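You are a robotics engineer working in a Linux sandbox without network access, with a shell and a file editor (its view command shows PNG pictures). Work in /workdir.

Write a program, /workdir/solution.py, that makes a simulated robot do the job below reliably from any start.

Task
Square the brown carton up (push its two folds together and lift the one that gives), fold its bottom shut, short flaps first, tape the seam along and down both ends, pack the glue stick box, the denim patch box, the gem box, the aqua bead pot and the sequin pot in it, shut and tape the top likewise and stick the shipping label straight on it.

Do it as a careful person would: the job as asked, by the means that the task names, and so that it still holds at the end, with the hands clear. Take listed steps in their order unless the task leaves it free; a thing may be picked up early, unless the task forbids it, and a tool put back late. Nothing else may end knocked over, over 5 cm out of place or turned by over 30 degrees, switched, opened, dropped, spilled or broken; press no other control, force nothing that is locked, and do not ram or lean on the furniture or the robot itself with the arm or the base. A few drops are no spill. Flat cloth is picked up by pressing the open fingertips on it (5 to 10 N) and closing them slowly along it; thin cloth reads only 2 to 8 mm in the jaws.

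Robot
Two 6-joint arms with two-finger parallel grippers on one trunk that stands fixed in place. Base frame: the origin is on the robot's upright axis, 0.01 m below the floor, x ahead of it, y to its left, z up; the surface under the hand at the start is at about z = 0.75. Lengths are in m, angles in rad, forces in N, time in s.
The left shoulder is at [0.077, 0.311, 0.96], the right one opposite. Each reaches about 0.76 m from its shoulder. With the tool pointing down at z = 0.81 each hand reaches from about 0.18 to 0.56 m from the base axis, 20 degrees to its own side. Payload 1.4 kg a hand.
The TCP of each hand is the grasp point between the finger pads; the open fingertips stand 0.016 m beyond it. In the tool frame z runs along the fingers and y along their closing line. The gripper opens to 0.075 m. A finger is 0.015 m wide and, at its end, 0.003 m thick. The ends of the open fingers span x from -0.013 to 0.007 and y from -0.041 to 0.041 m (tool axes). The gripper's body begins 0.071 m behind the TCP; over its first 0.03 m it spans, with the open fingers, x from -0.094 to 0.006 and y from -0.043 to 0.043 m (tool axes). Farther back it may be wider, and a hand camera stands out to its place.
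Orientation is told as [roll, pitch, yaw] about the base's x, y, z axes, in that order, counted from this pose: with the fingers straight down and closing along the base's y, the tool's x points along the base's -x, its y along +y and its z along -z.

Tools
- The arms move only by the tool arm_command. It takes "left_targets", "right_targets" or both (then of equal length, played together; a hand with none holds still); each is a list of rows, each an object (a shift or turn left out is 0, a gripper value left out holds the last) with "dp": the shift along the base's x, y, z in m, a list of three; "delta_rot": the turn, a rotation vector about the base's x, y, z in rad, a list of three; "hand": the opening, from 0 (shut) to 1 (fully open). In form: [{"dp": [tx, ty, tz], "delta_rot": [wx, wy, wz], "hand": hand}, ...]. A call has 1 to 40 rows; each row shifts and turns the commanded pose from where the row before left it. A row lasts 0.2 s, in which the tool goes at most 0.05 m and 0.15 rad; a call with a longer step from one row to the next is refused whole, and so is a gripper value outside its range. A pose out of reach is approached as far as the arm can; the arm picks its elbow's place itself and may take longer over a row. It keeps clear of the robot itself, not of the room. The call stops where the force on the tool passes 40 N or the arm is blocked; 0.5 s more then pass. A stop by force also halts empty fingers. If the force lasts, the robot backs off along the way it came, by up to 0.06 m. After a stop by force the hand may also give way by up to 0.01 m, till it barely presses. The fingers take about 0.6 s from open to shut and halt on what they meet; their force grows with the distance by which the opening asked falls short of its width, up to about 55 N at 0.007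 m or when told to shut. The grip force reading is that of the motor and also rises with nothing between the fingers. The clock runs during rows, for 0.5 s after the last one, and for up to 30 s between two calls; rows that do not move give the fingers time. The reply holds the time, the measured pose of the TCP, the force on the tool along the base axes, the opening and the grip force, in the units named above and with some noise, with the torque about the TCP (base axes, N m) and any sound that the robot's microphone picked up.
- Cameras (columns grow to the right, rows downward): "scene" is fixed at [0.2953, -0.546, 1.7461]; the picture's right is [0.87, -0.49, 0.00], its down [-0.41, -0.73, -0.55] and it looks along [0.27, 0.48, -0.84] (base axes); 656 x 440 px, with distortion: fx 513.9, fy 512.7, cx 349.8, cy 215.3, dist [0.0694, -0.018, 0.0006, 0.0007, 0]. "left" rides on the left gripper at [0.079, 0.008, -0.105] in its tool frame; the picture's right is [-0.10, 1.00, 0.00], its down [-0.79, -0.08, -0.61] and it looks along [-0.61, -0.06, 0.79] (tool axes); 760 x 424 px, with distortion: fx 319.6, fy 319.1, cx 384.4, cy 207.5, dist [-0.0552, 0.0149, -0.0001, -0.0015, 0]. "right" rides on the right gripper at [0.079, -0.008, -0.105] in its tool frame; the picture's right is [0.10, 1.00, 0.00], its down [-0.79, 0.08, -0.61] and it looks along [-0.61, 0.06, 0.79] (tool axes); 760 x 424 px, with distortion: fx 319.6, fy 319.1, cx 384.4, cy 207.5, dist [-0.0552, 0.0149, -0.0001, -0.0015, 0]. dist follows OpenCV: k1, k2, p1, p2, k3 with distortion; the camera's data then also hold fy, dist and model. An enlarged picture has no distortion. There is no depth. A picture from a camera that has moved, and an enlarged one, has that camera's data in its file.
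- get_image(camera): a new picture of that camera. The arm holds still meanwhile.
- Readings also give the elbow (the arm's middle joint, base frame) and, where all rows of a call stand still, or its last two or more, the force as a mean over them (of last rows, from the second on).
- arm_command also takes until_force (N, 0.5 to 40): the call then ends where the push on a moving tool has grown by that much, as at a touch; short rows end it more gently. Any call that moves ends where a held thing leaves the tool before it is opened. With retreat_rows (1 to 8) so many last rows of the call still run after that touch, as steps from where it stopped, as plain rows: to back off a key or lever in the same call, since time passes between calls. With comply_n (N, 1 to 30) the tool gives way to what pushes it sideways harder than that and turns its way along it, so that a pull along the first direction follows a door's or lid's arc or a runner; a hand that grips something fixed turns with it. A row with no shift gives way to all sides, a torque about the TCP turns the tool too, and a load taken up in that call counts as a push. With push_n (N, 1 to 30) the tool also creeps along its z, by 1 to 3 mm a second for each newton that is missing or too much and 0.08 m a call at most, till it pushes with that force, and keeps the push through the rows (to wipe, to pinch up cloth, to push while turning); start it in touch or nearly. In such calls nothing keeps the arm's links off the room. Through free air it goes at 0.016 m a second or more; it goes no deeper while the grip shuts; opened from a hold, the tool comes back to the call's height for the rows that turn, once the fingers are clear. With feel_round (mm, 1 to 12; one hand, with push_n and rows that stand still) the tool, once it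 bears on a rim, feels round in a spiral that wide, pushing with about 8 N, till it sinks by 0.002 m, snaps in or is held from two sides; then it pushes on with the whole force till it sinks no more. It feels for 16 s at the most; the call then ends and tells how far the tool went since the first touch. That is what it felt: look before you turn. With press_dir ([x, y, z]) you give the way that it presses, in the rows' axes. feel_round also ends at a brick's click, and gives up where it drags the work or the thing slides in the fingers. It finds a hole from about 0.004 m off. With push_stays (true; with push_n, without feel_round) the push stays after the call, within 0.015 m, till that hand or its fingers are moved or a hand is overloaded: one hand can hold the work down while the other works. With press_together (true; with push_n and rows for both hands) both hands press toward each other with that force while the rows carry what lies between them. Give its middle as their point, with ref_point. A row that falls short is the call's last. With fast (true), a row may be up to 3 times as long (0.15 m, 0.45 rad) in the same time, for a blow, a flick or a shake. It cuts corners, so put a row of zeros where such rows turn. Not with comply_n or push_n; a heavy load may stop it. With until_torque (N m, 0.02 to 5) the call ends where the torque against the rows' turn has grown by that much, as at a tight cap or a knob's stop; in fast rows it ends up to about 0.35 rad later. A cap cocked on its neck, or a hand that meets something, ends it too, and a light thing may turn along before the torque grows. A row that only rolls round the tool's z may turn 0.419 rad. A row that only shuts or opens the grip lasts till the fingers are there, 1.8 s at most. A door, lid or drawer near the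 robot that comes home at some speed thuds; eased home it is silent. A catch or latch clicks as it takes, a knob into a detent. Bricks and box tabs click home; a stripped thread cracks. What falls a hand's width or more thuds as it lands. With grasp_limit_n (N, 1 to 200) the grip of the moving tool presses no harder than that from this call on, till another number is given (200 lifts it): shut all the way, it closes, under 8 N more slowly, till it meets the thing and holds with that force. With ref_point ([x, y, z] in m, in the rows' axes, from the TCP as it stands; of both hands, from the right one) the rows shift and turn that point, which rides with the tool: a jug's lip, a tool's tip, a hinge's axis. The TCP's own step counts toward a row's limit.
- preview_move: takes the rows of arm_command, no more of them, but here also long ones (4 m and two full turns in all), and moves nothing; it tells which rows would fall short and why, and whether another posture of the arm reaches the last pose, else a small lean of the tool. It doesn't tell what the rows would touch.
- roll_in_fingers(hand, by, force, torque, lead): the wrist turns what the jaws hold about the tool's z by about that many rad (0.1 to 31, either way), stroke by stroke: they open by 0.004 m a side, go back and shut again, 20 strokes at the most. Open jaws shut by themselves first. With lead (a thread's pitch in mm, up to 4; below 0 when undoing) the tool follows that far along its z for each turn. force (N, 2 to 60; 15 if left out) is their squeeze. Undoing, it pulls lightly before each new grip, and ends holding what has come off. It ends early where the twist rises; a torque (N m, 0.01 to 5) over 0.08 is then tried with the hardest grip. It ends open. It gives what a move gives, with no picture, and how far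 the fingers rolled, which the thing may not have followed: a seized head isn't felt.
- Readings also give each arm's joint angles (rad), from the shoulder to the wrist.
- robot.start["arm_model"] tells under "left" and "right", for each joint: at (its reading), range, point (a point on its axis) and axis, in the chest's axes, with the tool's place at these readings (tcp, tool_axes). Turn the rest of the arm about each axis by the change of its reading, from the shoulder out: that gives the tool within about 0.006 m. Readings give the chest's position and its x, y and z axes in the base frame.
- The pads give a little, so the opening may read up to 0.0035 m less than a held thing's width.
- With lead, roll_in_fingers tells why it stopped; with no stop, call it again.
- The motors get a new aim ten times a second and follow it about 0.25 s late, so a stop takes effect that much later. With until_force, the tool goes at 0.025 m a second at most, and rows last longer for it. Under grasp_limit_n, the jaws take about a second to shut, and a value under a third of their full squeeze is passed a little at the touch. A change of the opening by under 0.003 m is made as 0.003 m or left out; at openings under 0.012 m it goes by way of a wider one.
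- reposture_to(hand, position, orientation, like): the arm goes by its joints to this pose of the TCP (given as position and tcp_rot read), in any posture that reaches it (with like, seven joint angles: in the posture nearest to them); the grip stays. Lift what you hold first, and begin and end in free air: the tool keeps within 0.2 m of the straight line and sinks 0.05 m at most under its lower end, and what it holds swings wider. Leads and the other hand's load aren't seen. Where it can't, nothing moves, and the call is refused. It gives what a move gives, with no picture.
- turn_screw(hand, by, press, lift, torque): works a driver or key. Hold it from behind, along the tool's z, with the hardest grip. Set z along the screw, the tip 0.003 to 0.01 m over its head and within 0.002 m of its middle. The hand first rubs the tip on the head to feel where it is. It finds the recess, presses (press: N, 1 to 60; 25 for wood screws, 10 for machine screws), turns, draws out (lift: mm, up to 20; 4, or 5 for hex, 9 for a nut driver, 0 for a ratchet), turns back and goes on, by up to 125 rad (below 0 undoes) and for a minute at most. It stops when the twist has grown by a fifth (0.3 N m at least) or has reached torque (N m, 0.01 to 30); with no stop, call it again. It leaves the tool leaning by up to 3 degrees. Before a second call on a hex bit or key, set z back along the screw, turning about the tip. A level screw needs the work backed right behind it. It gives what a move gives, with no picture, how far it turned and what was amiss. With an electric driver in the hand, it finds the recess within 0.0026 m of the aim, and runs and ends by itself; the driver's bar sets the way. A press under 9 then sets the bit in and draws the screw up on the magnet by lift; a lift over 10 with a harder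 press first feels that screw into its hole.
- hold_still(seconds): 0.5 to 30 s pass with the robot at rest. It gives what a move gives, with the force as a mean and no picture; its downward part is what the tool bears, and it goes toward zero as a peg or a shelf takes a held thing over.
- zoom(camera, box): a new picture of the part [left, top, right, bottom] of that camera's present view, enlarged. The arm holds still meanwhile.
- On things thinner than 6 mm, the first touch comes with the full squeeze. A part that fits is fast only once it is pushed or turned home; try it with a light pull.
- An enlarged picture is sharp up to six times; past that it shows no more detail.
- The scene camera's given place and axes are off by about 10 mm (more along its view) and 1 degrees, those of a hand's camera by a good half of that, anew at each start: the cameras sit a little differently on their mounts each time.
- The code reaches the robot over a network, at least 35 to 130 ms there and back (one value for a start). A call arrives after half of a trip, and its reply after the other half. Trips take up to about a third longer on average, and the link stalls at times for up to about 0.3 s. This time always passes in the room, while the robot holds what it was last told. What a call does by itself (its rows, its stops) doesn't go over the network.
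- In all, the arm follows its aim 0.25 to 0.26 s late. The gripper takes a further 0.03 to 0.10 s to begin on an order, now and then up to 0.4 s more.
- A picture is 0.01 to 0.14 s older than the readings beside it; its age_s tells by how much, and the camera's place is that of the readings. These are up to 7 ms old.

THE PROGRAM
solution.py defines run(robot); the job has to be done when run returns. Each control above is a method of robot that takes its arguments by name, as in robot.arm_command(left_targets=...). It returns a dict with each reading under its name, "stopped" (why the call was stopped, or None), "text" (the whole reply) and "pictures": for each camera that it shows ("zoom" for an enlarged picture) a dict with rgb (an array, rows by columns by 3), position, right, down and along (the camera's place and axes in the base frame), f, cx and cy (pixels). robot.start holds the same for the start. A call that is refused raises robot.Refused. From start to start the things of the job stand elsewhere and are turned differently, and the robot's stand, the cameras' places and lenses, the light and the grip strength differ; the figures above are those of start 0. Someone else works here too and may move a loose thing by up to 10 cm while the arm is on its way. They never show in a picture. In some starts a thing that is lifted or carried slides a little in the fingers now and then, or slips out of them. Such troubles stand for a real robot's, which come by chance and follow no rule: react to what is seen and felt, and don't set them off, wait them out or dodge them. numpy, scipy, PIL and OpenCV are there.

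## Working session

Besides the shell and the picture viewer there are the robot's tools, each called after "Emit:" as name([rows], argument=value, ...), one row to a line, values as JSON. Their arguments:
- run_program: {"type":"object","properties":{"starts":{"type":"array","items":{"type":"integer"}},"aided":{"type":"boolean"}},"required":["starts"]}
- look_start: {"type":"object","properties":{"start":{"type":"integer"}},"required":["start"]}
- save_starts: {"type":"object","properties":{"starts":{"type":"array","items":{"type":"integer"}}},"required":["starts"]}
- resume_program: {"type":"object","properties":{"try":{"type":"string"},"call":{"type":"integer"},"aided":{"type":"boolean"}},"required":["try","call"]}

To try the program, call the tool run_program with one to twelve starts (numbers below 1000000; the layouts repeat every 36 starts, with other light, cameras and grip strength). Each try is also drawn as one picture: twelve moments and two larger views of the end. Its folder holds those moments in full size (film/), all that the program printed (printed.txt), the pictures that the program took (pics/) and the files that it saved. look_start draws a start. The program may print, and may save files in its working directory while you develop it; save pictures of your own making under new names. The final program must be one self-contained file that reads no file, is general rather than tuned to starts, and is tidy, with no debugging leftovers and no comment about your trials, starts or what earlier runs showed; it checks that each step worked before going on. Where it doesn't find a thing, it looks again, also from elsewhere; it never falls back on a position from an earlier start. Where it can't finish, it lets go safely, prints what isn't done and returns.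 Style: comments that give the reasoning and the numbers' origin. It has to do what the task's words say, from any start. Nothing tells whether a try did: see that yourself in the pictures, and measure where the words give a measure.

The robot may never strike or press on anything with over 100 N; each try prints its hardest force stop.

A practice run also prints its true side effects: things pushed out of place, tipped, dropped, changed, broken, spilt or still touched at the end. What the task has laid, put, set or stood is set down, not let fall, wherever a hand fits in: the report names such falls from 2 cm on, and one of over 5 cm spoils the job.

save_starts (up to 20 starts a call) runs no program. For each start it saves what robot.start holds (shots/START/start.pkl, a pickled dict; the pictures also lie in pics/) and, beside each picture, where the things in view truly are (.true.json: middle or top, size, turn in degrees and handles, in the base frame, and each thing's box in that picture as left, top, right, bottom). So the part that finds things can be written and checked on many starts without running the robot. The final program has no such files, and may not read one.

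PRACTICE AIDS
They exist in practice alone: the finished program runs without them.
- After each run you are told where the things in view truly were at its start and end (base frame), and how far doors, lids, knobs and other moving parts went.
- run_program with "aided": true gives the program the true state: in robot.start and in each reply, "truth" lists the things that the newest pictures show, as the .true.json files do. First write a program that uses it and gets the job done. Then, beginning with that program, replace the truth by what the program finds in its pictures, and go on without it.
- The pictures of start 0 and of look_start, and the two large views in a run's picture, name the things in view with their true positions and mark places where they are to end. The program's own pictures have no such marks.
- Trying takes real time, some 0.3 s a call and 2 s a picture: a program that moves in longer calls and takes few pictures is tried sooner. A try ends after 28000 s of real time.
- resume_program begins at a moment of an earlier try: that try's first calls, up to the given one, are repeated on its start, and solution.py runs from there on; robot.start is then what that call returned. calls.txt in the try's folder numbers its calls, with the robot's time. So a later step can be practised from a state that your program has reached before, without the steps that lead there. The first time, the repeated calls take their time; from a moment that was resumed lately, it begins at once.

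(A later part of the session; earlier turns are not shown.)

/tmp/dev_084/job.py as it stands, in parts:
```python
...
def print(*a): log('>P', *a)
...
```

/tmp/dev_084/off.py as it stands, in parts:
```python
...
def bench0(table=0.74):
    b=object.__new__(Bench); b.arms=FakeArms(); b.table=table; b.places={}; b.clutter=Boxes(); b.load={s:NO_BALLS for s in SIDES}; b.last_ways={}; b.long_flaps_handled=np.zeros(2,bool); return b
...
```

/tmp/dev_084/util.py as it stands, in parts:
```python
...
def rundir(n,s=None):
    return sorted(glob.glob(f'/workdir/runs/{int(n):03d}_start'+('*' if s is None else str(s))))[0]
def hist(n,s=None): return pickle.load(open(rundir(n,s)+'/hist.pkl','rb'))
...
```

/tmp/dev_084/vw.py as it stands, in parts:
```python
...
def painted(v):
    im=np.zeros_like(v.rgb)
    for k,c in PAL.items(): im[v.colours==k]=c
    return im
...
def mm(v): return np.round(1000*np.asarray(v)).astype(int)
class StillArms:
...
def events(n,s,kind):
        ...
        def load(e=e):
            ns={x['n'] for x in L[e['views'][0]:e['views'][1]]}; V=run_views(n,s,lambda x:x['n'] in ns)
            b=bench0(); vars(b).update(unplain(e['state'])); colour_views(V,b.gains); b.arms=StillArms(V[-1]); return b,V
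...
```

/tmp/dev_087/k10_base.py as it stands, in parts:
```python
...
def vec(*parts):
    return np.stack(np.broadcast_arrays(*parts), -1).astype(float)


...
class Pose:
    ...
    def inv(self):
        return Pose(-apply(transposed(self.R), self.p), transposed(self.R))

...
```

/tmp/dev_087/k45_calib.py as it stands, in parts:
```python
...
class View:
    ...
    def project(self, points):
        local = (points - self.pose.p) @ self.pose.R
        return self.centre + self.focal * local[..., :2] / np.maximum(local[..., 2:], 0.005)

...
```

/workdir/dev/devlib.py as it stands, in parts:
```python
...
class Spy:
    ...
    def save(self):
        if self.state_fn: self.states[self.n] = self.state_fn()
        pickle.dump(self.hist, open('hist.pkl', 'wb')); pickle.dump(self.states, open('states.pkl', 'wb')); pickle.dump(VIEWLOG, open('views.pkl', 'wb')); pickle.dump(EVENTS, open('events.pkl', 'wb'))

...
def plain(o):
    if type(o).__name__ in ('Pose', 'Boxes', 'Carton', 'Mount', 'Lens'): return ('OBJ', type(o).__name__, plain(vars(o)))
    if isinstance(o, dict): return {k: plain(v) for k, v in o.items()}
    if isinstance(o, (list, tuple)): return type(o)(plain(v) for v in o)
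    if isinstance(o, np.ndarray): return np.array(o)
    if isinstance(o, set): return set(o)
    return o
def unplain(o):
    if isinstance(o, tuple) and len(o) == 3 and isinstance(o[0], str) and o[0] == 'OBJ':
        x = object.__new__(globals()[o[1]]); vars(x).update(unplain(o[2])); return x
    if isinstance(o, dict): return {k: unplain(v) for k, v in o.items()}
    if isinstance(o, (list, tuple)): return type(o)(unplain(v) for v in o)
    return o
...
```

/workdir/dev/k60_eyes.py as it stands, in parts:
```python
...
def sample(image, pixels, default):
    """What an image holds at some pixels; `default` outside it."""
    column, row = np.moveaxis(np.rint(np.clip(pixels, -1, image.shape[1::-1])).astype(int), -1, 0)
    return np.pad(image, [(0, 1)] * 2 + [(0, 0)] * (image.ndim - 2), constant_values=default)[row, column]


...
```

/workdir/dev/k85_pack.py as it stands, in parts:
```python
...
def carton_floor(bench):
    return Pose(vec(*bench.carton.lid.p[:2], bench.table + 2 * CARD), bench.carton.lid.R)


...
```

Emit:
run_program(starts=[3037,3041,3024,3017], aided=true)

```text
start 3037: the program ran to its end; ended at 2262 s after 1184 calls; force stops 0; side effects: order beads was dropped, not set down; aqua bead pot was let fall 19 cm into its place; picture: runs/089_start3037/film.png
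truly, at the start (base frame, m): brown carton middle [0.418, 0.033, 0.732], turned -94.0 degrees; glue stick box middle [0.547, 0.284, 0.751], turned -94.0 degrees; brown carton inside top [0.374, 0.036, 0.819], turned -94.0 degrees; denim patch box middle [0.468, 0.29, 0.75], turned -94.0 degrees; gem box middle [0.386, 0.296, 0.752], turned -94.0 degrees; aqua bead pot middle [0.312, 0.347, 0.758], turned -94.0 degrees; sequin pot middle [0.305, 0.257, 0.758], turned -94.0 degrees; shipping label middle [0.595, -0.327, 0.806], turned -94.0 degrees; brown carton back bottom flap middle [0.312, -0.13, 0.742], turned to 0.0 degrees (shut 90.0, open 0.0); brown carton front bottom flap middle [0.325, 0.04, 0.732], turned to 0.0 degrees (shut 90.0, open 0.0); brown carton left bottom flap middle [0.331, 0.074, 0.739], turned to 0.0 degrees (shut 90.0, open 0.0); brown carton right bottom flap middle [0.313, -0.165, 0.735], turned to -0.0 degrees (shut 90.0, open 0.0); brown carton back wall middle [0.405, -0.137, 0.742], turned to 178.0 degrees (shut 90.0, open 0.0); brown carton left wall middle [0.421, 0.068, 0.739], turned to 2.0 degrees (shut 90.0, open 0.0); brown carton right wall middle [0.403, -0.172, 0.735], turned to 2.0 degrees (shut 90.0, open 0.0); order board middle [0.428, 0.293, 0.735], turned -94.0 degrees
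truly, at the end (base frame, m): brown carton middle [0.502, 0.02, 0.783], turned -44.0 degrees; denim patch box middle [0.421, 0.025, 0.749], turned 136.0 degrees; gem box middle [0.467, -0.119, 0.751], turned -45.0 degrees; aqua bead pot middle [0.484, -0.058, 0.757], turned 140.0 degrees; sequin pot middle [0.492, -0.013, 0.758], turned 164.0 degrees; shipping label middle [0.595, -0.327, 0.806], turned -94.0 degrees; brown carton back top flap middle [0.378, -0.101, 0.877], turned to 1.0 degrees (shut 90.0, open 0.0); brown carton left top flap middle [0.382, 0.013, 0.833], turned to 86.0 degrees (shut 90.0, open 0.0); brown carton left wall middle [0.352, 0.044, 0.783], turned to 91.5 degrees (shut 90.0, open 0.0); brown carton front top flap middle [0.501, 0.02, 0.877], turned to 0.1 degrees (shut 90.0, open 0.0); brown carton back wall middle [0.377, -0.101, 0.783], turned to 88.5 degrees (shut 90.0, open 0.0); brown carton right top flap middle [0.497, -0.096, 0.839], turned to 77.4 degrees (shut 90.0, open 0.0); brown carton right wall middle [0.527, -0.126, 0.783], turned to 91.5 degrees (shut 90.0, open 0.0); brown carton back bottom flap middle [0.407, -0.07, 0.732], turned to 90.0 degrees (shut 90.0, open 0.0); brown carton right bottom flap middle [0.497, -0.095, 0.736], turned to 89.7 degrees (shut 90.0, open 0.0); brown carton front bottom flap middle [0.471, -0.011, 0.732], turned to 90.0 degrees (shut 90.0, open 0.0)
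truly, parts that move: brown carton back bottom flap turns from 90 (shut) to 0 (open) degrees: 0 at the start, -7.9 to 90.3 on the way, 90 at the end; brown carton front bottom flap turns from 90 (shut) to 0 (open) degrees: 0 at the start, -2.3 to 90.3 on the way, 90 at the end; brown carton left bottom flap turns from 90 (shut) to 0 (open) degrees: 0 at the start, -1.2 to 137 on the way, 89.7 at the end; brown carton right bottom flap turns from 90 (shut) to 0 (open) degrees: -0 at the start, -0 to 144.8 on the way, 89.7 at the end; brown carton back wall turns from 90 (shut) to 0 (open) degrees: 178 at the start, 45.6 to 178 on the way, 88.5 at the end; brown carton left wall turns from 90 (shut) to 0 (open) degrees: 2 at the start, 2 to 134.4 on the way, 91.5 at the end; brown carton right wall turns from 90 (shut) to 0 (open) degrees: 2 at the start, 2 to 134.4 on the way, 91.5 at the end; brown carton back top flap turns from 90 (shut) to 0 (open) degrees: 0 at the start, -0.5 to 1.2 on the way, 1 at the end

start 3041: the program ran to its end; ended at 2949 s after 1525 calls; force stops 0; side effects: order patches was dropped, not set down; order beads was dropped, not set down; denim patch box was let fall 14 cm into its place; aqua bead pot was let fall 6 cm into its place; picture: runs/089_start3041/film.png
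truly, at the start (base frame, m): brown carton middle [0.475, 0.101, 0.748], turned -80.0 degrees; glue stick box middle [0.552, 0.352, 0.766], turned -98.0 degrees; brown carton inside top [0.431, 0.093, 0.834], turned -80.0 degrees; denim patch box middle [0.473, 0.363, 0.765], turned -98.0 degrees; gem box middle [0.391, 0.374, 0.767], turned -98.0 degrees; aqua bead pot middle [0.32, 0.43, 0.773], turned -98.0 degrees; sequin pot middle [0.308, 0.341, 0.773], turned -98.0 degrees; shipping label middle [0.672, -0.239, 0.821], turned -84.0 degrees; order board middle [0.433, 0.369, 0.75], turned -98.0 degrees; brown carton front bottom flap middle [0.382, 0.084, 0.748], turned to 0.0 degrees (shut 90.0, open 0.0); brown carton back bottom flap middle [0.413, -0.083, 0.757], turned to 0.0 degrees (shut 90.0, open 0.0); brown carton left bottom flap middle [0.38, 0.119, 0.754], turned to 0.0 degrees (shut 90.0, open 0.0); brown carton right bottom flap middle [0.423, -0.117, 0.751], turned to -0.0 degrees (shut 90.0, open 0.0); brown carton back wall middle [0.505, -0.067, 0.757], turned to 178.0 degrees (shut 90.0, open 0.0); brown carton left wall middle [0.468, 0.135, 0.754], turned to 2.0 degrees (shut 90.0, open 0.0); brown carton right wall middle [0.511, -0.101, 0.751], turned to 2.0 degrees (shut 90.0, open 0.0)
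truly, at the end (base frame, m): brown carton middle [0.374, -0.152, 0.798], turned 128.0 degrees; denim patch box middle [0.44, -0.031, 0.764], turned 129.0 degrees; gem box middle [0.458, -0.179, 0.766], turned 129.0 degrees; aqua bead pot middle [0.489, -0.091, 0.772], turned 135.0 degrees; sequin pot middle [0.531, -0.114, 0.772], turned -126.0 degrees; shipping label middle [0.672, -0.239, 0.821], turned -84.0 degrees; brown carton front top flap middle [0.374, -0.152, 0.892], turned to 1.3 degrees (shut 90.0, open 0.0); brown carton right top flap middle [0.393, -0.039, 0.848], turned to 86.1 degrees (shut 90.0, open 0.0); brown carton right wall middle [0.367, -0.005, 0.798], turned to 91.5 degrees (shut 90.0, open 0.0); brown carton back top flap middle [0.513, -0.048, 0.892], turned to -0.2 degrees (shut 90.0, open 0.0); brown carton left top flap middle [0.494, -0.162, 0.854], turned to 77.4 degrees (shut 90.0, open 0.0); brown carton left wall middle [0.519, -0.195, 0.798], turned to 91.5 degrees (shut 90.0, open 0.0); brown carton back wall middle [0.512, -0.048, 0.798], turned to 88.5 degrees (shut 90.0, open 0.0); brown carton front bottom flap middle [0.407, -0.125, 0.748], turned to 89.9 degrees (shut 90.0, open 0.0); brown carton back bottom flap middle [0.479, -0.075, 0.748], turned to 89.9 degrees (shut 90.0, open 0.0); brown carton left bottom flap middle [0.493, -0.161, 0.751], turned to 89.7 degrees (shut 90.0, open 0.0)
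truly, parts that move: brown carton front bottom flap turns from 90 (shut) to 0 (open) degrees: 0 at the start, -2.5 to 90.5 on the way, 89.9 at the end; brown carton back bottom flap turns from 90 (shut) to 0 (open) degrees: 0 at the start, -7.2 to 90.7 on the way, 89.9 at the end; brown carton left bottom flap turns from 90 (shut) to 0 (open) degrees: 0 at the start, -0.5 to 142.9 on the way, 89.7 at the end; brown carton right bottom flap turns from 90 (shut) to 0 (open) degrees: -0 at the start, -0.9 to 161.1 on the way, 89.7 at the end; brown carton back wall turns from 90 (shut) to 0 (open) degrees: 178 at the start, 46.1 to 178 on the way, 88.5 at the end; brown carton left wall turns from 90 (shut) to 0 (open) degrees: 2 at the start, 2 to 133.9 on the way, 91.5 at the end; brown carton right wall turns from 90 (shut) to 0 (open) degrees: 2 at the start, 2 to 133.9 on the way, 91.5 at the end; brown carton left top flap turns from 90 (shut) to 0 (open) degrees: 0 at the start, -52.2 to 127.9 on the way, 77.4 at the end

start 3024: the program ran to its end; ended at 2285 s after 1250 calls; force stops 0; side effects: order gems was dropped, not set down; order sequins was dropped, not set down; gem box was let fall 18 cm into its place; sequin pot was let fall 24 cm into its place; picture: runs/089_start3024/film.png
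truly, at the start (base frame, m): brown carton middle [0.478, -0.066, 0.747], turned -73.0 degrees; glue stick box middle [0.406, 0.191, 0.765], turned 91.0 degrees; brown carton inside top [0.435, -0.079, 0.833], turned -73.0 degrees; denim patch box middle [0.486, 0.192, 0.764], turned 91.0 degrees; gem box middle [0.568, 0.193, 0.766], turned 91.0 degrees; aqua bead pot middle [0.647, 0.149, 0.772], turned 91.0 degrees; sequin pot middle [0.645, 0.239, 0.772], turned 91.0 degrees; shipping label middle [0.696, -0.414, 0.82], turned -90.0 degrees; red tape gun middle [0.478, -0.47, 0.774], turned -10.0 degrees; brown carton right bottom flap middle [0.453, -0.288, 0.75], turned to -0.0 degrees (shut 90.0, open 0.0); brown carton back bottom flap middle [0.439, -0.256, 0.756], turned to 0.0 degrees (shut 90.0, open 0.0); brown carton back wall middle [0.528, -0.228, 0.756], turned to 178.0 degrees (shut 90.0, open 0.0); order board middle [0.526, 0.192, 0.749], turned 91.0 degrees; brown carton front bottom flap middle [0.388, -0.094, 0.747], turned to 0.0 degrees (shut 90.0, open 0.0)
truly, at the end (base frame, m): brown carton middle [0.497, -0.004, 0.797], turned -45.0 degrees; gem box middle [0.469, -0.154, 0.765], turned 133.0 degrees; aqua bead pot middle [0.527, -0.108, 0.771], turned 125.0 degrees; sequin pot middle [0.483, -0.061, 0.77], turned 118.0 degrees; shipping label middle [0.696, -0.414, 0.82], turned -90.0 degrees; brown carton back top flap middle [0.376, -0.13, 0.891], turned to -1.2 degrees (shut 90.0, open 0.0); brown carton left top flap middle [0.381, -0.011, 0.847], turned to 86.1 degrees (shut 90.0, open 0.0); brown carton front top flap middle [0.497, -0.003, 0.891], turned to -1.3 degrees (shut 90.0, open 0.0); brown carton left wall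 middle [0.35, 0.019, 0.797], turned to 89.0 degrees (shut 90.0, open 0.0); brown carton back wall middle [0.377, -0.13, 0.797], turned to 91.0 degrees (shut 90.0, open 0.0); brown carton right top flap middle [0.493, -0.123, 0.85], turned to 81.7 degrees (shut 90.0, open 0.0); brown carton right wall middle [0.524, -0.152, 0.797], turned to 89.0 degrees (shut 90.0, open 0.0); brown carton back bottom flap middle [0.407, -0.099, 0.747], turned to 89.9 degrees (shut 90.0, open 0.0); brown carton front bottom flap middle [0.466, -0.035, 0.747], turned to 89.9 degrees (shut 90.0, open 0.0); brown carton right bottom flap middle [0.492, -0.122, 0.75], turned to 89.7 degrees (shut 90.0, open 0.0); order board middle [0.527, 0.193, 0.749], turned 91.0 degrees
truly, parts that move: brown carton right bottom flap turns from 90 (shut) to 0 (open) degrees: -0 at the start, -0.8 to 154.2 on the way, 89.7 at the end; brown carton back bottom flap turns from 90 (shut) to 0 (open) degrees: 0 at the start, -7.9 to 90.4 on the way, 89.9 at the end; brown carton back wall turns from 90 (shut) to 0 (open) degrees: 178 at the start, 45.9 to 178 on the way, 91 at the end; brown carton front bottom flap turns from 90 (shut) to 0 (open) degrees: 0 at the start, -1.5 to 90.4 on the way, 89.9 at the end; brown carton left bottom flap turns from 90 (shut) to 0 (open) degrees: 0 at the start, -4.9 to 152.5 on the way, 89.7 at the end; brown carton left wall turns from 90 (shut) to 0 (open) degrees: 2 at the start, 2 to 134.1 on the way, 89 at the end; brown carton left top flap turns from 90 (shut) to 0 (open) degrees: 0 at the start, -53.9 to 141.4 on the way, 86.1 at the end; brown carton front top flap turns from 90 (shut) to 0 (open) degrees: 0 at the start, -7.4 to 2.1 on the way, -1.3 at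 the end

start 3017: the program ran to its end; ended at 2084 s after 1100 calls; force stops 0; side effects: none; picture: runs/089_start3017/film.png
truly, at the start (base frame, m): brown carton middle [0.506, 0.025, 0.742], turned -86.0 degrees; glue stick box middle [0.714, 0.309, 0.76], turned -85.0 degrees; brown carton inside top [0.461, 0.022, 0.829], turned -86.0 degrees; denim patch box middle [0.635, 0.301, 0.759], turned -85.0 degrees; gem box middle [0.553, 0.293, 0.761], turned -85.0 degrees; aqua bead pot middle [0.471, 0.331, 0.767], turned -85.0 degrees; sequin pot middle [0.48, 0.241, 0.767], turned -85.0 degrees; shipping label middle [0.715, -0.299, 0.816], turned -94.0 degrees; brown carton front bottom flap middle [0.412, 0.018, 0.742], turned to 0.0 degrees (shut 90.0, open 0.0); brown carton back bottom flap middle [0.425, -0.151, 0.752], turned to 0.0 degrees (shut 90.0, open 0.0); brown carton left bottom flap middle [0.413, 0.054, 0.749], turned to 0.0 degrees (shut 90.0, open 0.0); brown carton right bottom flap middle [0.431, -0.186, 0.745], turned to -0.0 degrees (shut 90.0, open 0.0); brown carton left wall middle [0.503, 0.06, 0.749], turned to 2.0 degrees (shut 90.0, open 0.0); brown carton back wall middle [0.519, -0.144, 0.752], turned to 178.0 degrees (shut 90.0, open 0.0); brown carton right wall middle [0.521, -0.179, 0.745], turned to 2.0 degrees (shut 90.0, open 0.0); brown carton left top flap middle [0.593, 0.067, 0.749], turned to 0.0 degrees (shut 90.0, open 0.0)
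truly, at the end (base frame, m): brown carton middle [0.371, -0.124, 0.793], turned 131.0 degrees; denim patch box middle [0.425, 0.01, 0.759], turned 137.0 degrees; gem box middle [0.462, -0.145, 0.761], turned 129.0 degrees; aqua bead pot middle [0.529, -0.115, 0.767], turned -159.0 degrees; sequin pot middle [0.476, -0.044, 0.763], turned -64.0 degrees; shipping label middle [0.715, -0.299, 0.816], turned -94.0 degrees; brown carton front top flap middle [0.372, -0.123, 0.887], turned to 0.9 degrees (shut 90.0, open 0.0); brown carton right top flap middle [0.385, -0.008, 0.843], turned to 86.1 degrees (shut 90.0, open 0.0); brown carton right wall middle [0.357, 0.025, 0.793], turned to 90.7 degrees (shut 90.0, open 0.0); brown carton back top flap middle [0.503, -0.011, 0.887], turned to 0.7 degrees (shut 90.0, open 0.0); brown carton left top flap middle [0.49, -0.126, 0.845], turned to 82.6 degrees (shut 90.0, open 0.0); brown carton right bottom flap middle [0.385, -0.008, 0.746], turned to 89.7 degrees (shut 90.0, open 0.0); brown carton left wall middle [0.518, -0.159, 0.793], turned to 90.7 degrees (shut 90.0, open 0.0); brown carton back wall middle [0.503, -0.011, 0.793], turned to 89.3 degrees (shut 90.0, open 0.0); brown carton front bottom flap middle [0.404, -0.095, 0.742], turned to 90.0 degrees (shut 90.0, open 0.0); brown carton left bottom flap middle [0.489, -0.126, 0.746], turned to 89.7 degrees (shut 90.0, open 0.0)
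truly, parts that move: brown carton front bottom flap turns from 90 (shut) to 0 (open) degrees: 0 at the start, -1.5 to 90.3 on the way, 90 at the end; brown carton back bottom flap turns from 90 (shut) to 0 (open) degrees: 0 at the start, -7.7 to 90.4 on the way, 90 at the end; brown carton left bottom flap turns from 90 (shut) to 0 (open) degrees: 0 at the start, 0 to 142.1 on the way, 89.7 at the end; brown carton right bottom flap turns from 90 (shut) to 0 (open) degrees: -0 at the start, -3 to 157 on the way, 89.7 at the end; brown carton left wall turns from 90 (shut) to 0 (open) degrees: 2 at the start, 2 to 135 on the way, 90.7 at the end; brown carton back wall turns from 90 (shut) to 0 (open) degrees: 178 at the start, 45 to 178 on the way, 89.3 at the end; brown carton right wall turns from 90 (shut) to 0 (open) degrees: 2 at the start, 2 to 135 on the way, 90.7 at the end; brown carton left top flap turns from 90 (shut) to 0 (open) degrees: 0 at the start, -53 to 136 on the way, 82.6 at the end
```

```bash
cd /workdir && cp dev/final_087.py solution.py; for s in 3037 3041 3024 3017; do echo == $s; sed -n '/STEP 7/,$p' runs/089_start$s/log.txt | grep "^>\|^real" | grep -v " C (.*seen d.* $\|has_moved\|no longer in the left" | sed 's/ patch box//; s/ stick box//; s/ bead pot//; s/  */ /g' | cut -c1-190; done
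```

```text
== 3037
> STEP 7 #422 t=875
> #465 locate glue False [ 6 -43 -1] 0
> #513 INSIDE glue [-49 -4 0] -6 | true glue [-51 -6 12] y-5 t0
> #522 LIFT True [0.2, 0.2] 41
> #558 locate glue True [ 3 1 -1] 1 [0.417 0.444 0.729] 0
> #603 INSIDE sequin pot [ -5 -53 0] 0 | true sequin [-10 -57 20] y-82 t88
> #612 LIFT True [3.3, 0.9] 49
> #648 locate sequin pot (on its side) True [3 0 8] 0 [0.38 0.54 0.72] 88
> #653 locate sequin pot (on its side) True [2 0 8] 0
> #715 INSIDE denim [-37 4 0] -7 | true denim [-40 3 11] y-7 t0; sequin [ -8 -53 20] y9 t88
> #722 LIFT True [0.6, 0.8] 51
> #758 locate denim True [ 2 2 -1] 1 [0.418 0.537 0.729] 0
> #800 INSIDE gem box [ 48 -16 0] 0 | true gem [ 50 -18 13] y0 t0; sequin [ -8 -48 20] y33 t88
> #809 LIFT True [0.4, 0.0] 47
> #845 locate gem box (upside down) True [ 2 1 -1] 0 [0.413 0.342 0.737] 0
> #909 INSIDE aqua [-48 -8 38] 0 | true aqua [-43 -17 19] y5 t0; sequin [-17 -54 20] y30 t88; gem [-73 38 13] y-0 t0
> #919 LIFT False [0.0, 0.0] 0
> #926 INSIDE aqua [-49 -6 38] 0 | true aqua [-43 -17 19] y5 t0; sequin [-17 -54 20] y30 t88; gem [-73 38 13] y-0 t0
> #933 DRAWN [0.2]
> #946 INSIDE aqua [-49 -9 38] 0 | true aqua [-44 -17 19] y5 t0; sequin [-18 -55 20] y30 t88; gem [-75 38 13] y-0 t0
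> #956 LIFT False [0.0, 0.0] 0
> #963 INSIDE aqua [-49 -9 38] 0 | true aqua [-44 -17 19] y5 t0; sequin [-18 -55 20] y30 t88; gem [-75 38 13] y-0 t0
> #970 DRAWN [0.2]
> #983 INSIDE aqua [-48 -9 38] 0 | true aqua [-43 -17 19] y5 t0; sequin [-17 -55 20] y30 t88; gem [-74 38 13] y-0 t0
> #992 LIFT False [0.0, 0.0] 0
> #999 INSIDE aqua [-49 -7 38] 0 | true aqua [-43 -17 19] y5 t0; sequin [-17 -55 20] y30 t88; gem [-74 38 13] y-0 t0
> #1008 DRAWN [0.2]
> #1021 INSIDE aqua [-48 -9 38] 0 | true aqua [-43 -17 19] y5 t0; sequin [-17 -54 20] y30 t88; gem [-73 38 13] y-0 t0
> #1031 LIFT False [0.0, 0.0] 0
> #1038 INSIDE aqua [-50 -6 38] 0 | true aqua [-43 -17 19] y5 t0; sequin [-17 -54 20] y30 t88; gem [-73 38 13] y-0 t0
> #1047 DRAWN [0.2]
> PACKED {'aqua'} aqua [-42 -18 19] y5 t0; sequin [-16 -56 20] y30 t88; gem [-73 37 13] y-0 t0; denim [ 61 -34 11] y1 t0; glue [37 38 12] y-0 t4
> STEP 8 #1127 t=2121
> END #1184 t=2262
real time 2128
== 3041
> STEP 7 #431 t=917
> #513 INSIDE glue [-55 -22 0] -12 | true glue [-56 -24 12] y-12 t0
> #522 LIFT True [0.5, 0.7] 42
> #558 locate glue True [0 0 0] 1 [0.434 0.522 0.741] 0
> #603 INSIDE sequin pot [ 12 -16 0] 0 | true sequin [ 12 -16 15] y-87 t0
> #612 LIFT True [0.1, 2.0] 45
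> #648 locate sequin pot True [3 0 0] 0 [0.316 0.329 0.749] 0
> #679 locate gem box False [48 40 0] 1
> #727 INSIDE gem box [-6 61 0] 0 | true gem [-5 63 11] y2 t177; sequin [-20 -38 18] y-61 t6
> #727 LIFT False [6.2] 75
> #734 INSIDE gem box [-6 61 0] 2 | true gem [-5 63 11] y2 t177; sequin [-20 -38 18] y-61 t6
> reach the gem box 3.1
> #742 DRAWN [3.1]
> #755 INSIDE gem box [-7 60 0] 0 | true gem [-5 62 11] y2 t177; sequin [-21 -38 18] y-61 t6
> #755 LIFT False [5.9] 75
> #762 INSIDE gem box [-7 60 0] 0 | true gem [-5 62 11] y2 t177; sequin [-21 -38 18] y-61 t6
> #772 DRAWN [2.9]
> #785 INSIDE gem box [-6 60 0] 2 | true gem [-5 61 11] y1 t177; sequin [-20 -38 18] y-61 t6
> #785 LIFT False [6.4] 75
> #792 INSIDE gem box [-6 59 0] 0 | true gem [-5 61 11] y1 t177; sequin [-20 -38 18] y-61 t6
> #802 DRAWN [2.5]
> #815 INSIDE gem box [-5 39 0] 0 | true gem [-4 40 11] y0 t177; sequin [-20 -38 18] y-60 t6
> #825 LIFT True [1.2, 0.4] 46
> #861 locate gem box (upside down) True [0 0 0] 1 [0.376 0.357 0.749] 180
> #929 INSIDE aqua [ 7 -11 0] 0 | true aqua [ 9 -11 15] y53 t180; sequin [-19 -59 17] y-64 t5; gem [-69 38 13] y-0 t180
>P While packing: a move was cut short (stopped in row 10 (left hand): the held thing left the tool; the commanded pose is now the measured one).
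> #968 INSIDE aqua [-50 -66 38] 0 | true aqua [ 19 -40 20] y-10 t88; sequin [-47 -60 19] y-83 t0; gem [-68 38 13] y1 t180
> #968 LIFT False [6.3] 75
> #975 INSIDE aqua [-51 -66 38] 0 | true aqua [ 19 -40 20] y-10 t88; sequin [-47 -60 19] y-83 t0; gem [-68 38 13] y1 t180
> #985 DRAWN [0.3]
> #998 INSIDE aqua [-52 -65 38] 0 | true aqua [ 19 -39 20] y-10 t88; sequin [-47 -59 19] y-83 t0; gem [-68 39 13] y1 t180
> #998 LIFT False [6.6] 75
> #1005 INSIDE aqua [-51 -65 38] 0 | true aqua [ 19 -39 20] y-10 t88; sequin [-47 -59 19] y-83 t0; gem [-68 39 13] y1 t180
> #1015 DRAWN [0.3]
> #1028 INSIDE aqua [-50 -66 38] 0 | true aqua [ 20 -39 20] y-10 t88; sequin [-46 -59 19] y-83 t0; gem [-67 39 13] y1 t180
> #1028 LIFT False [6.4] 74
> #1035 INSIDE aqua [-50 -66 38] 0 | true aqua [ 20 -39 20] y-10 t88; sequin [-46 -59 19] y-83 t0; gem [-67 39 13] y1 t180
> #1045 DRAWN [0.3]
> #1058 INSIDE aqua [-51 -65 38] 0 | true aqua [ 19 -39 20] y-10 t88; sequin [-48 -59 19] y-83 t0; gem [-68 39 13] y1 t180
> #1058 LIFT False [6.4] 75
> #1065 INSIDE aqua [-51 -66 38] 0 | true aqua [ 19 -39 20] y-10 t88; sequin [-48 -59 19] y-83 t0; gem [-68 39 13] y1 t180
> #1075 DRAWN [0.3]
> #1143 locate aqua (upside down) True [-99 89 8] 0 [0.49 0.055 0.733] 89
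> #1149 INSIDE denim [ 48 -56 0] 4 | true denim [ 48 -51 32] y1 t26; sequin [-50 -59 19] y-81 t0; gem [-69 38 13] y-0 t180
> #1149 LIFT False [6.6] 75
> #1156 INSIDE denim [ 48 -55 0] 4 | true denim [ 48 -51 32] y1 t26; sequin [-50 -59 19] y-81 t0; gem [-69 38 13] y-0 t180
> #1165 DRAWN [2.9]
> #1178 INSIDE denim [ 58 -37 0] 0 | true denim [ 62 -39 11] y-1 t0; sequin [-57 -59 19] y-76 t0; gem [-67 39 13] y-0 t180
> #1187 LIFT True [2.1, 0.0] 54
> #1223 locate denim True [0 1 0] 1 [0.417 0.356 0.749] 0
> #1312 locate aqua (upside down) False [-22 161 8] 0
> #1316 locate aqua (upside down) False [-22 161 8] 0
> #1321 locate aqua (upside down) False [-22 161 8] 0
> #1326 locate aqua (upside down) True [-125 93 8] 0
>P While packing: the aqua (upside down) has got to where it is hard to reach.
> #1353 INSIDE aqua [-43 -51 38] 0 | true aqua [-17 -39 20] y8 t88; sequin [-62 -58 19] y-74 t0; glue [36 36 12] y-1 t3; gem [-67 40 13] y-0 t180; denim [ 59 -39 11] y-0 t0
> #1353 LIFT False [5.7] 75
> #1360 INSIDE aqua [-43 -64 38] 0 | true aqua [-17 -39 20] y8 t88; sequin [-62 -58 19] y-74 t0; glue [36 36 12] y-1 t3; gem [-67 40 13] y-0 t180; denim [ 59 -39 11] y-0 t0
> #1369 DRAWN [0.3]
> #1382 INSIDE aqua [-44 -62 38] 0 | true aqua [-18 -39 20] y8 t88; sequin [-63 -58 19] y-74 t0; glue [35 36 12] y-1 t3; gem [-67 40 13] y-0 t180; denim [ 58 -40 11] y-0 t0
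> #1382 LIFT False [5.2] 75
> #1389 INSIDE aqua [-43 -62 38] 0 | true aqua [-18 -39 20] y8 t88; sequin [-63 -58 19] y-74 t0; glue [35 36 12] y-1 t3; gem [-67 40 13] y-0 t180; denim [ 58 -40 11] y-0 t0
> #1398 DRAWN [0.2]
> #1411 INSIDE aqua [-44 -61 38] 0 | true aqua [-19 -39 20] y8 t88; sequin [-64 -58 19] y-74 t0; glue [34 36 12] y-1 t3; gem [-68 40 13] y-0 t180; denim [ 57 -39 11] y-0 t0
> #1411 LIFT False [5.7] 75
> #1418 INSIDE aqua [-42 -57 38] 0 | true aqua [-19 -39 20] y8 t88; sequin [-64 -58 19] y-74 t0; glue [34 36 12] y-1 t3; gem [-68 40 13] y-0 t180; denim [ 57 -39 11] y-0 t0
> #1428 DRAWN [0.2]
> #1441 INSIDE aqua [-40 -61 38] 0 | true aqua [-17 -38 20] y8 t88; sequin [-62 -57 19] y-74 t0; glue [35 37 12] y-1 t3; gem [-67 41 13] y-0 t180; denim [ 59 -38 11] y-0 t0
> #1441 LIFT False [5.9] 75
> #1448 INSIDE aqua [-38 -58 38] 0 | true aqua [-17 -38 20] y8 t88; sequin [-62 -57 19] y-74 t0; glue [35 37 12] y-1 t3; gem [-67 41 13] y-0 t180; denim [ 59 -38 11] y-0 t0
> #1457 DRAWN [0.2]
> PACKED {'aqua'} aqua [-18 -39 20] y8 t88; sequin [-63 -58 19] y-74 t0; gem [-67 40 13] y-0 t180; denim [ 59 -39 11] y-0 t0; glue [35 37 12] y-1 t3
> STEP 8 #1470 t=2790
> END #1525 t=2949
real time 2671
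== 3024
> STEP 7 #430 t=872
> #478 locate gem box True [4 4 0] 0
> #517 INSIDE gem box [-33 29 0] 0 | true gem [-35 30 13] y-1 t0
> #526 LIFT True [0.4, 0.0] 47
> #562 locate gem box (upside down) True [3 2 0] 0 [0.42 0.356 0.736] 0
> #634 INSIDE glue [-58 47 26] 7 | true glue [-57 44 38] y7 t0; gem [-73 38 13] y0 t0
> #646 LIFT True [2.1, 0.0] 45
> #682 locate glue True [5 1 0] 1 [0.424 0.356 0.736] 0
> #709 locate aqua False [-1 -1 -1] 0
> #718 locate aqua False [2 5 0] 0
> #766 INSIDE aqua [61 -4 0] 0 | true aqua [60 -5 19] y74 t0; glue [34 42 12] y-0 t4; gem [-72 40 13] y-0 t0
> #766 LIFT False [9.3] 75
> #773 INSIDE aqua [61 -4 0] 0 | true aqua [60 -5 19] y74 t0; glue [34 42 12] y-0 t4; gem [-72 40 13] y-0 t0
> reach the aqua 6.3
> #783 DRAWN [6.3]
> #796 INSIDE aqua [ 35 -30 0] 0 | true aqua [ 36 -29 19] y74 t9; glue [34 42 12] y-0 t4; gem [-72 41 13] y-0 t0
> #804 LIFT True [0.9, 0.0] 50
> #840 locate aqua True [4 0 0] 0 [0.415 0.359 0.736] 0
> #883 INSIDE denim [37 -6 0] -4 | true denim [36 -7 11] y-3 t4; glue [33 42 12] y-3 t4; gem [-72 40 13] y-0 t0
> #883 LIFT False [7.9] 75
> #890 INSIDE denim [37 -6 0] -4 | true denim [36 -7 11] y-3 t4; glue [33 42 12] y-3 t4; gem [-72 40 13] y-0 t0
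> #900 DRAWN [1.0]
> #913 INSIDE denim [ 35 -20 0] -3 | true denim [ 34 -21 11] y-3 t4; glue [33 43 12] y-3 t4; gem [-72 41 13] y-0 t0
> #922 LIFT True [3.4, 0.3] 54
> #958 locate denim True [3 1 0] 0 [0.432 0.464 0.736] 0
> #1053 INSIDE sequin pot [-22 -50 0] 0 | true sequin [-19 -54 24] y-29 t34; glue [32 45 12] y-6 t3; gem [-74 40 13] y-2 t0; aqua [-86 -33 19] y-9 t0; denim [ 56 -32 11] y2 t0
> #1063 LIFT True [4.9, 0.0] 49
>P While packing: a move was cut short (stopped in row 6 (left hand): the held thing left the tool; the commanded pose is now the measured one).
> #1135 INSIDE sequin pot [-19 -6 0] 0 | true sequin [-21 -5 25] y69 t38; glue [32 45 12] y-6 t3; gem [-74 41 13] y-2 t0; aqua [-85 -32 19] y-10 t0; denim [ 63 -31 11] y4 t0
> #1144 LIFT True [0.7, 0.0] 48
> #1180 locate sequin pot True [3 0 0] 0 [0.417 0.36 0.736] 0
> PACKED set() aqua [-85 -32 19] y-10 t0; sequin [-27 -33 19] y-17 t8; gem [-82 43 13] y-3 t0; denim [ 62 -30 11] y4 t0; glue [30 57 12] y11 t3
> STEP 8 #1209 t=2177
> END #1250 t=2285
real time 2153
== 3017
> STEP 7 #419 t=886
> #502 INSIDE sequin pot [-94 -25 0] 0 | true sequin [-94 -24 19] y-62 t0
> #512 LIFT True [2.1, 0.1] 47
> #548 locate sequin pot True [0 2 0] 0 [0.422 0.429 0.733] 0
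> #623 INSIDE gem box [66 14 0] 0 | true gem [69 15 13] y-1 t0; sequin [-24 -35 18] y-30 t7
> #631 LIFT True [0.3, 0.2] 47
> #667 locate gem box True [0 1 0] 2 [0.401 0.433 0.733] 0
> #738 INSIDE aqua [ 63 -10 0] 0 | true aqua [ 63 -10 19] y52 t0; gem [-73 36 13] y-1 t0; sequin [-23 -36 18] y-29 t7
> #746 LIFT True [0.6, 0.2] 46
> #782 locate aqua True [1 0 0] 0 [0.407 0.433 0.733] 0
> #848 INSIDE denim [-68 13 26] 5 | true denim [-63 12 44] y5 t15; aqua [-86 -36 19] y60 t0; gem [-73 36 13] y-1 t0; sequin [-18 -29 17] y-27 t6
> #857 LIFT True [0.2, 0.2] 54
> #893 locate denim True [0 2 0] 1 [0.412 0.444 0.733] 0
> reach the glue 3.1
> reach the glue 3.2
> #984 INSIDE glue [-62 6 26] -9 | true glue [-59 7 43] y-10 t5; aqua [-86 -35 19] y61 t0; gem [-72 36 13] y-1 t0; sequin [ -5 -42 15] y-15 t0; denim [ 68 -38 11] y5 t0
> #993 LIFT True [0.3, 0.1] 41
> #1029 locate glue True [2 1 0] 1 [0.411 0.429 0.733] 0
> PACKED set() aqua [-90 -35 19] y69 t0; sequin [ -5 -41 15] y-15 t0; gem [-72 36 13] y-2 t0; denim [ 69 -38 11] y5 t0; glue [36 38 12] y-0 t4
> STEP 8 #1059 t=1971
> END #1100 t=2084
real time 2005
```

```bash
cd /workdir && cat > dev/a.py <<'E'
exec(open('/workdir/dev/vw.py').read())
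for s in (3024,3041,3037,3017):
    H=hist(89,s); print('==',s); w=0; E=[e for e in pickle.load(open(rundir(89,s)+'/events.pkl','rb')) if e['kind']=='inside'][0]
    b=bench0(); vars(b).update(unplain(E['state'])); F=carton_floor(b); held=False; out=[]
    for h0,h in zip(H,H[1:]):
        if h['n']<440 or 'left_gripper_width' not in h: continue
        now=h['width']['left']==0 and h['left_gripper_width']>0.015
        if held and not now:
            p=F.inv()@np.array(h['left_position'])
            out.append(f"#{h['n']} w{round(w*1000)} {'slip' if h['width']['left']==0 else 'open'} {mm(p) if abs(p[0])<.15 else 'table z%d'%mm(p[2])}")
        held,w=now,h['left_gripper_width']
    print('; '.join(out))
E
python3 dev/a.py | sed 's/  */ /g'
```

```text
== 3024
#489 w45 open [-46 28 227]; #530 w47 open table z20; #582 w45 open [-72 47 33]; #606 w41 open [-55 52 230]; #650 w41 open table z19; #696 w41 open [30 57 31]; #738 w47 open [ 53 -5 228]; #808 w47 open table z23; #854 w51 open [ 68 2 228]; #926 w54 open table z19; #975 w51 open [ 29 -19 31]; #999 w46 open [-92 -16 37]; #1025 w26 slip [-47 29 249]; #1076 w45 open table z25; #1107 w46 open [-26 -21 229]; #1148 w48 open table z25; #1195 w46 open [-35 -38 36]
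== 3041
#485 w41 open [-22 -26 210]; #526 w41 open table z12; #574 w46 open [ 37 -25 211]; #616 w45 open table z26; #666 w46 open [-29 -46 27]; #699 w45 open [ 0 -3 211]; #829 w45 open table z19; #878 w45 open [-83 -20 16]; #901 w47 open [-36 -31 210]; #940 w17 slip [-43 -47 150]; #1097 w51 open [ 38 -67 211]; #1191 w54 open table z23; #1241 w51 open [ 33 -83 25]; #1265 w41 open table z18; #1284 w41 open [14 -9 24]
== 3037
#485 w41 open [ -4 6 217]; #526 w41 open table z15; #574 w45 open [ 66 -36 220]; #616 w49 open table z18; #665 w38 open [-34 -49 39]; #687 w51 open [-10 1 220]; #726 w51 open table z15; #771 w46 open [ 55 -26 220]; #813 w45 open table z21; #861 w45 open [-68 25 25]; #881 w46 open [-50 -27 220]; #1073 w41 open [53 36 22]; #1096 w51 open table z21; #1114 w53 open [ 42 -37 21]
== 3017
#474 w46 open [-34 2 228]; #516 w47 open table z27; #567 w46 open [-41 -45 33]; #595 w45 open [ 77 5 229]; #635 w47 open table z16; #684 w45 open [-83 26 34]; #710 w47 open [ 47 -23 227]; #750 w46 open table z17; #799 w47 open [-103 -50 40]; #820 w53 open [-67 -39 229]; #861 w54 open table z20; #908 w51 open [ 44 -54 29]; #956 w45 open [-70 -17 236]; #997 w41 open table z20; #1045 w41 open [15 21 24]
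```

```bash
cd /workdir && cat > dev/b.py <<'E'
exec(open('/workdir/dev/vw.py').read())
ims=[]; D={}
for s in (3037,3041,3024,3017):
  for e,load in events(89,s,'inside'):
    if (s,e['n']) in ((3037,n) for n in range(927,1100)) or s==3041 and (970<e['n']<1100 or e['n']>1355): continue
    b,V=load(); D[s,e['n']]=(e['name'],plain({k:v for k,v in vars(b).items() if k!='arms'}),plain(V))
    if (s,e['n']) in ((3037,909),(3041,929),(3041,968),(3041,1149),(3041,1353),(3024,1053),(3024,1135),(3017,984),(3037,603),(3041,727)):
        F=carton_floor(b); P=F@vec(np.arange(-.135,.135,.001)[None,:],np.arange(.1,-.1,-.001)[:,None],.03)
        ims.append(np.vstack([sample(V[0].rgb,V[0].project(P),0),sample(painted(V[0]),V[0].project(P),0)]))
from PIL import Image
Image.fromarray(np.vstack([np.hstack(ims[i:i+5]) for i in range(0,len(ims),5)])).save('dev/m.png')
pickle.dump(D,open('/tmp/inside.pkl','wb'))
E
time python3 dev/b.py; grep "^#73[5-9]\|^#74[0-2]\|^#79[6-9]\|^#80[0-2]\|^#93[3-9]\|^#94[0-1]" runs/089_start3041/log.txt | cut -c1-130
```

```text
#735 arm_ t=1450.7 | R[ 0.268 -0.458  1.021] e[-2  2  1] r[ 0  0 -1] F[ 5 -4  5] w0.0 C[0.364, -0.047, 0.798] y130 t90 bb=90 fb=90
#736 arm_ t=1455.9 | L[0.345 0.173 1.013] e[ 3 -1 -2] r[0 0 0] F[-6  3 -4] w0.7
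#737 arm_ t=1458.3 | L[ 0.474 -0.032  0.959] e[-1 -1 -4] r[0 1 0] F[-10   9  -3] w0.7 C[0.364, -0.047, 0.798] y130 t90 bb=90 fb=90
#738 arm_ t=1462.4 | L[ 0.403 -0.047  0.818] e[ 0  0 -1] r[0 0 0] F[1 2 4] w0.7 C[0.364, -0.047, 0.798] y130 t90 bb=90 fb=90 lb=90
#739 arm_ t=1464.2 | L[ 0.397 -0.044  0.792] e[-6  4  3] r[1 1 1] F[0 2 9] w0.7 C[0.364, -0.047, 0.798] y129 t90 bb=90 fb=90 lb=90
#740 arm_ t=1466.4 | L[ 0.421 -0.031  0.792] e[-11  -8   2] r[-2  2 -1] F[-12   4   5] w0.3 C[0.386, -0.038, 0.798] y133 t90 bb=90
#741 arm_ t=1467.8 | L[ 0.43  -0.023  0.818] e[-2  0 -1] r[-1  1  0] F[-1  0 -5] w0.7
#742 arm_ t=1471.4 | L[ 0.475 -0.031  0.958] e[ 0  0 -5] r[1 0 0] F[11 -8  2] w0.7 C[0.386, -0.038, 0.798] y133 t90 bb=90 fb=90 lb
#796 arm_ t=1574.7 | L[ 0.431 -0.01   0.816] e[-1  0 -4] r[1 0 0] F[-12  11   0] w0.0 C[0.405, -0.029, 0.798] y138 t90 bb=90 fb=90
#797 arm_ t=1575.7 | L[ 0.43  -0.009  0.815] e[-2  1 -5] r[1 1 0] F[ 3 -2 -3] w0.0
#798 arm_ t=1576.6 | L[ 0.431 -0.011  0.821] e[-1 -1  1] r[0 0 0] F[13 -9  0] w0.0 C[0.405, -0.029, 0.798] y138 t90 bb=90 fb=90 lb
#799 arm_ t=1578.4 | L[ 0.427 -0.007  0.79 ] e[-5  2  0] r[1 1 0] F[ 4 -2  8] w0.0 C[0.405, -0.029, 0.798] y138 t90 bb=90 fb=90 lb
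#800 arm_ t=1580.6 | L[0.445 0.011 0.79 ] e[-10  -5   0] r[-1  2 -1] F[-14   6   4] w0.0
#801 arm_ t=1582.0 | L[0.454 0.013 0.821] e[-1 -4  1] r[-1  1 -1] F[ 0  0 -4] w0.0
#802 arm_ t=1585.6 | L[0.513 0.    0.959] e[ 0 -1 -4] r[0 0 0] F[13 -7  3] w0.0 C[0.405, -0.029, 0.798] y138 t90 bb=90 fb=90 lb=90
#933 arm_ t=1815.2 | L[0.462 0.042 0.815] e[ 1  1 -4] r[0 0 0] F[-10   5   0] w75.0 C[0.399, -0.036, 0.799] y138 t90 bb=90 fb=90 l
#934 arm_ t=1816.2 | L[0.46  0.044 0.816] e[-2  3 -3] r[1 0 0] F[-11   7  -2] w75.0
#935 arm_ t=1817.2 | L[0.461 0.04  0.821] e[ 0 -1  2] r[0 0 0] F[-9  5 -1] w75.0
#936 arm_ t=1819.2 | L[0.457 0.044 0.799] e[-5  3 25] r[0 1 0] F[ 7 -6 15] w74.8
#937 arm_ t=1821.9 | L[0.458 0.046 0.772] e[-4  5 -2] r[1 1 0] F[ 1 -1  9] w45.7 C[0.399, -0.036, 0.798] y138 t90 bb=90 fb=90 lb=9
#938 arm_ t=1823.9 | L[0.46  0.041 0.815] e[-1  0 -5] r[0 1 0] F[ 2 -2 -6] w45.7 C[0.399, -0.036, 0.799] y138 t90 bb=90 fb=90 lb=9
#939 arm_ t=1827.5 | L[ 0.49  -0.001  0.893] e[-16   5 -70] r[ 6 10  1] F[ 1 -1  0] w17.2 C[0.4, -0.036, 0.799] y138 t90 bb=90 fb=
#940 arm_ t=1828.7 | L[ 0.491 -0.004  0.899] e[ 0 -1  0] r[0 0 0] F[-2  1 -1] w0.0
#941 repo t=1829.4 | L[ 0.493 -0.002  0.899] e[1 1 0] r[0 0 0] F[ 0 -1  0] w0.0
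real	0m14.929s
user	0m13.791s
sys	0m0.994s
```

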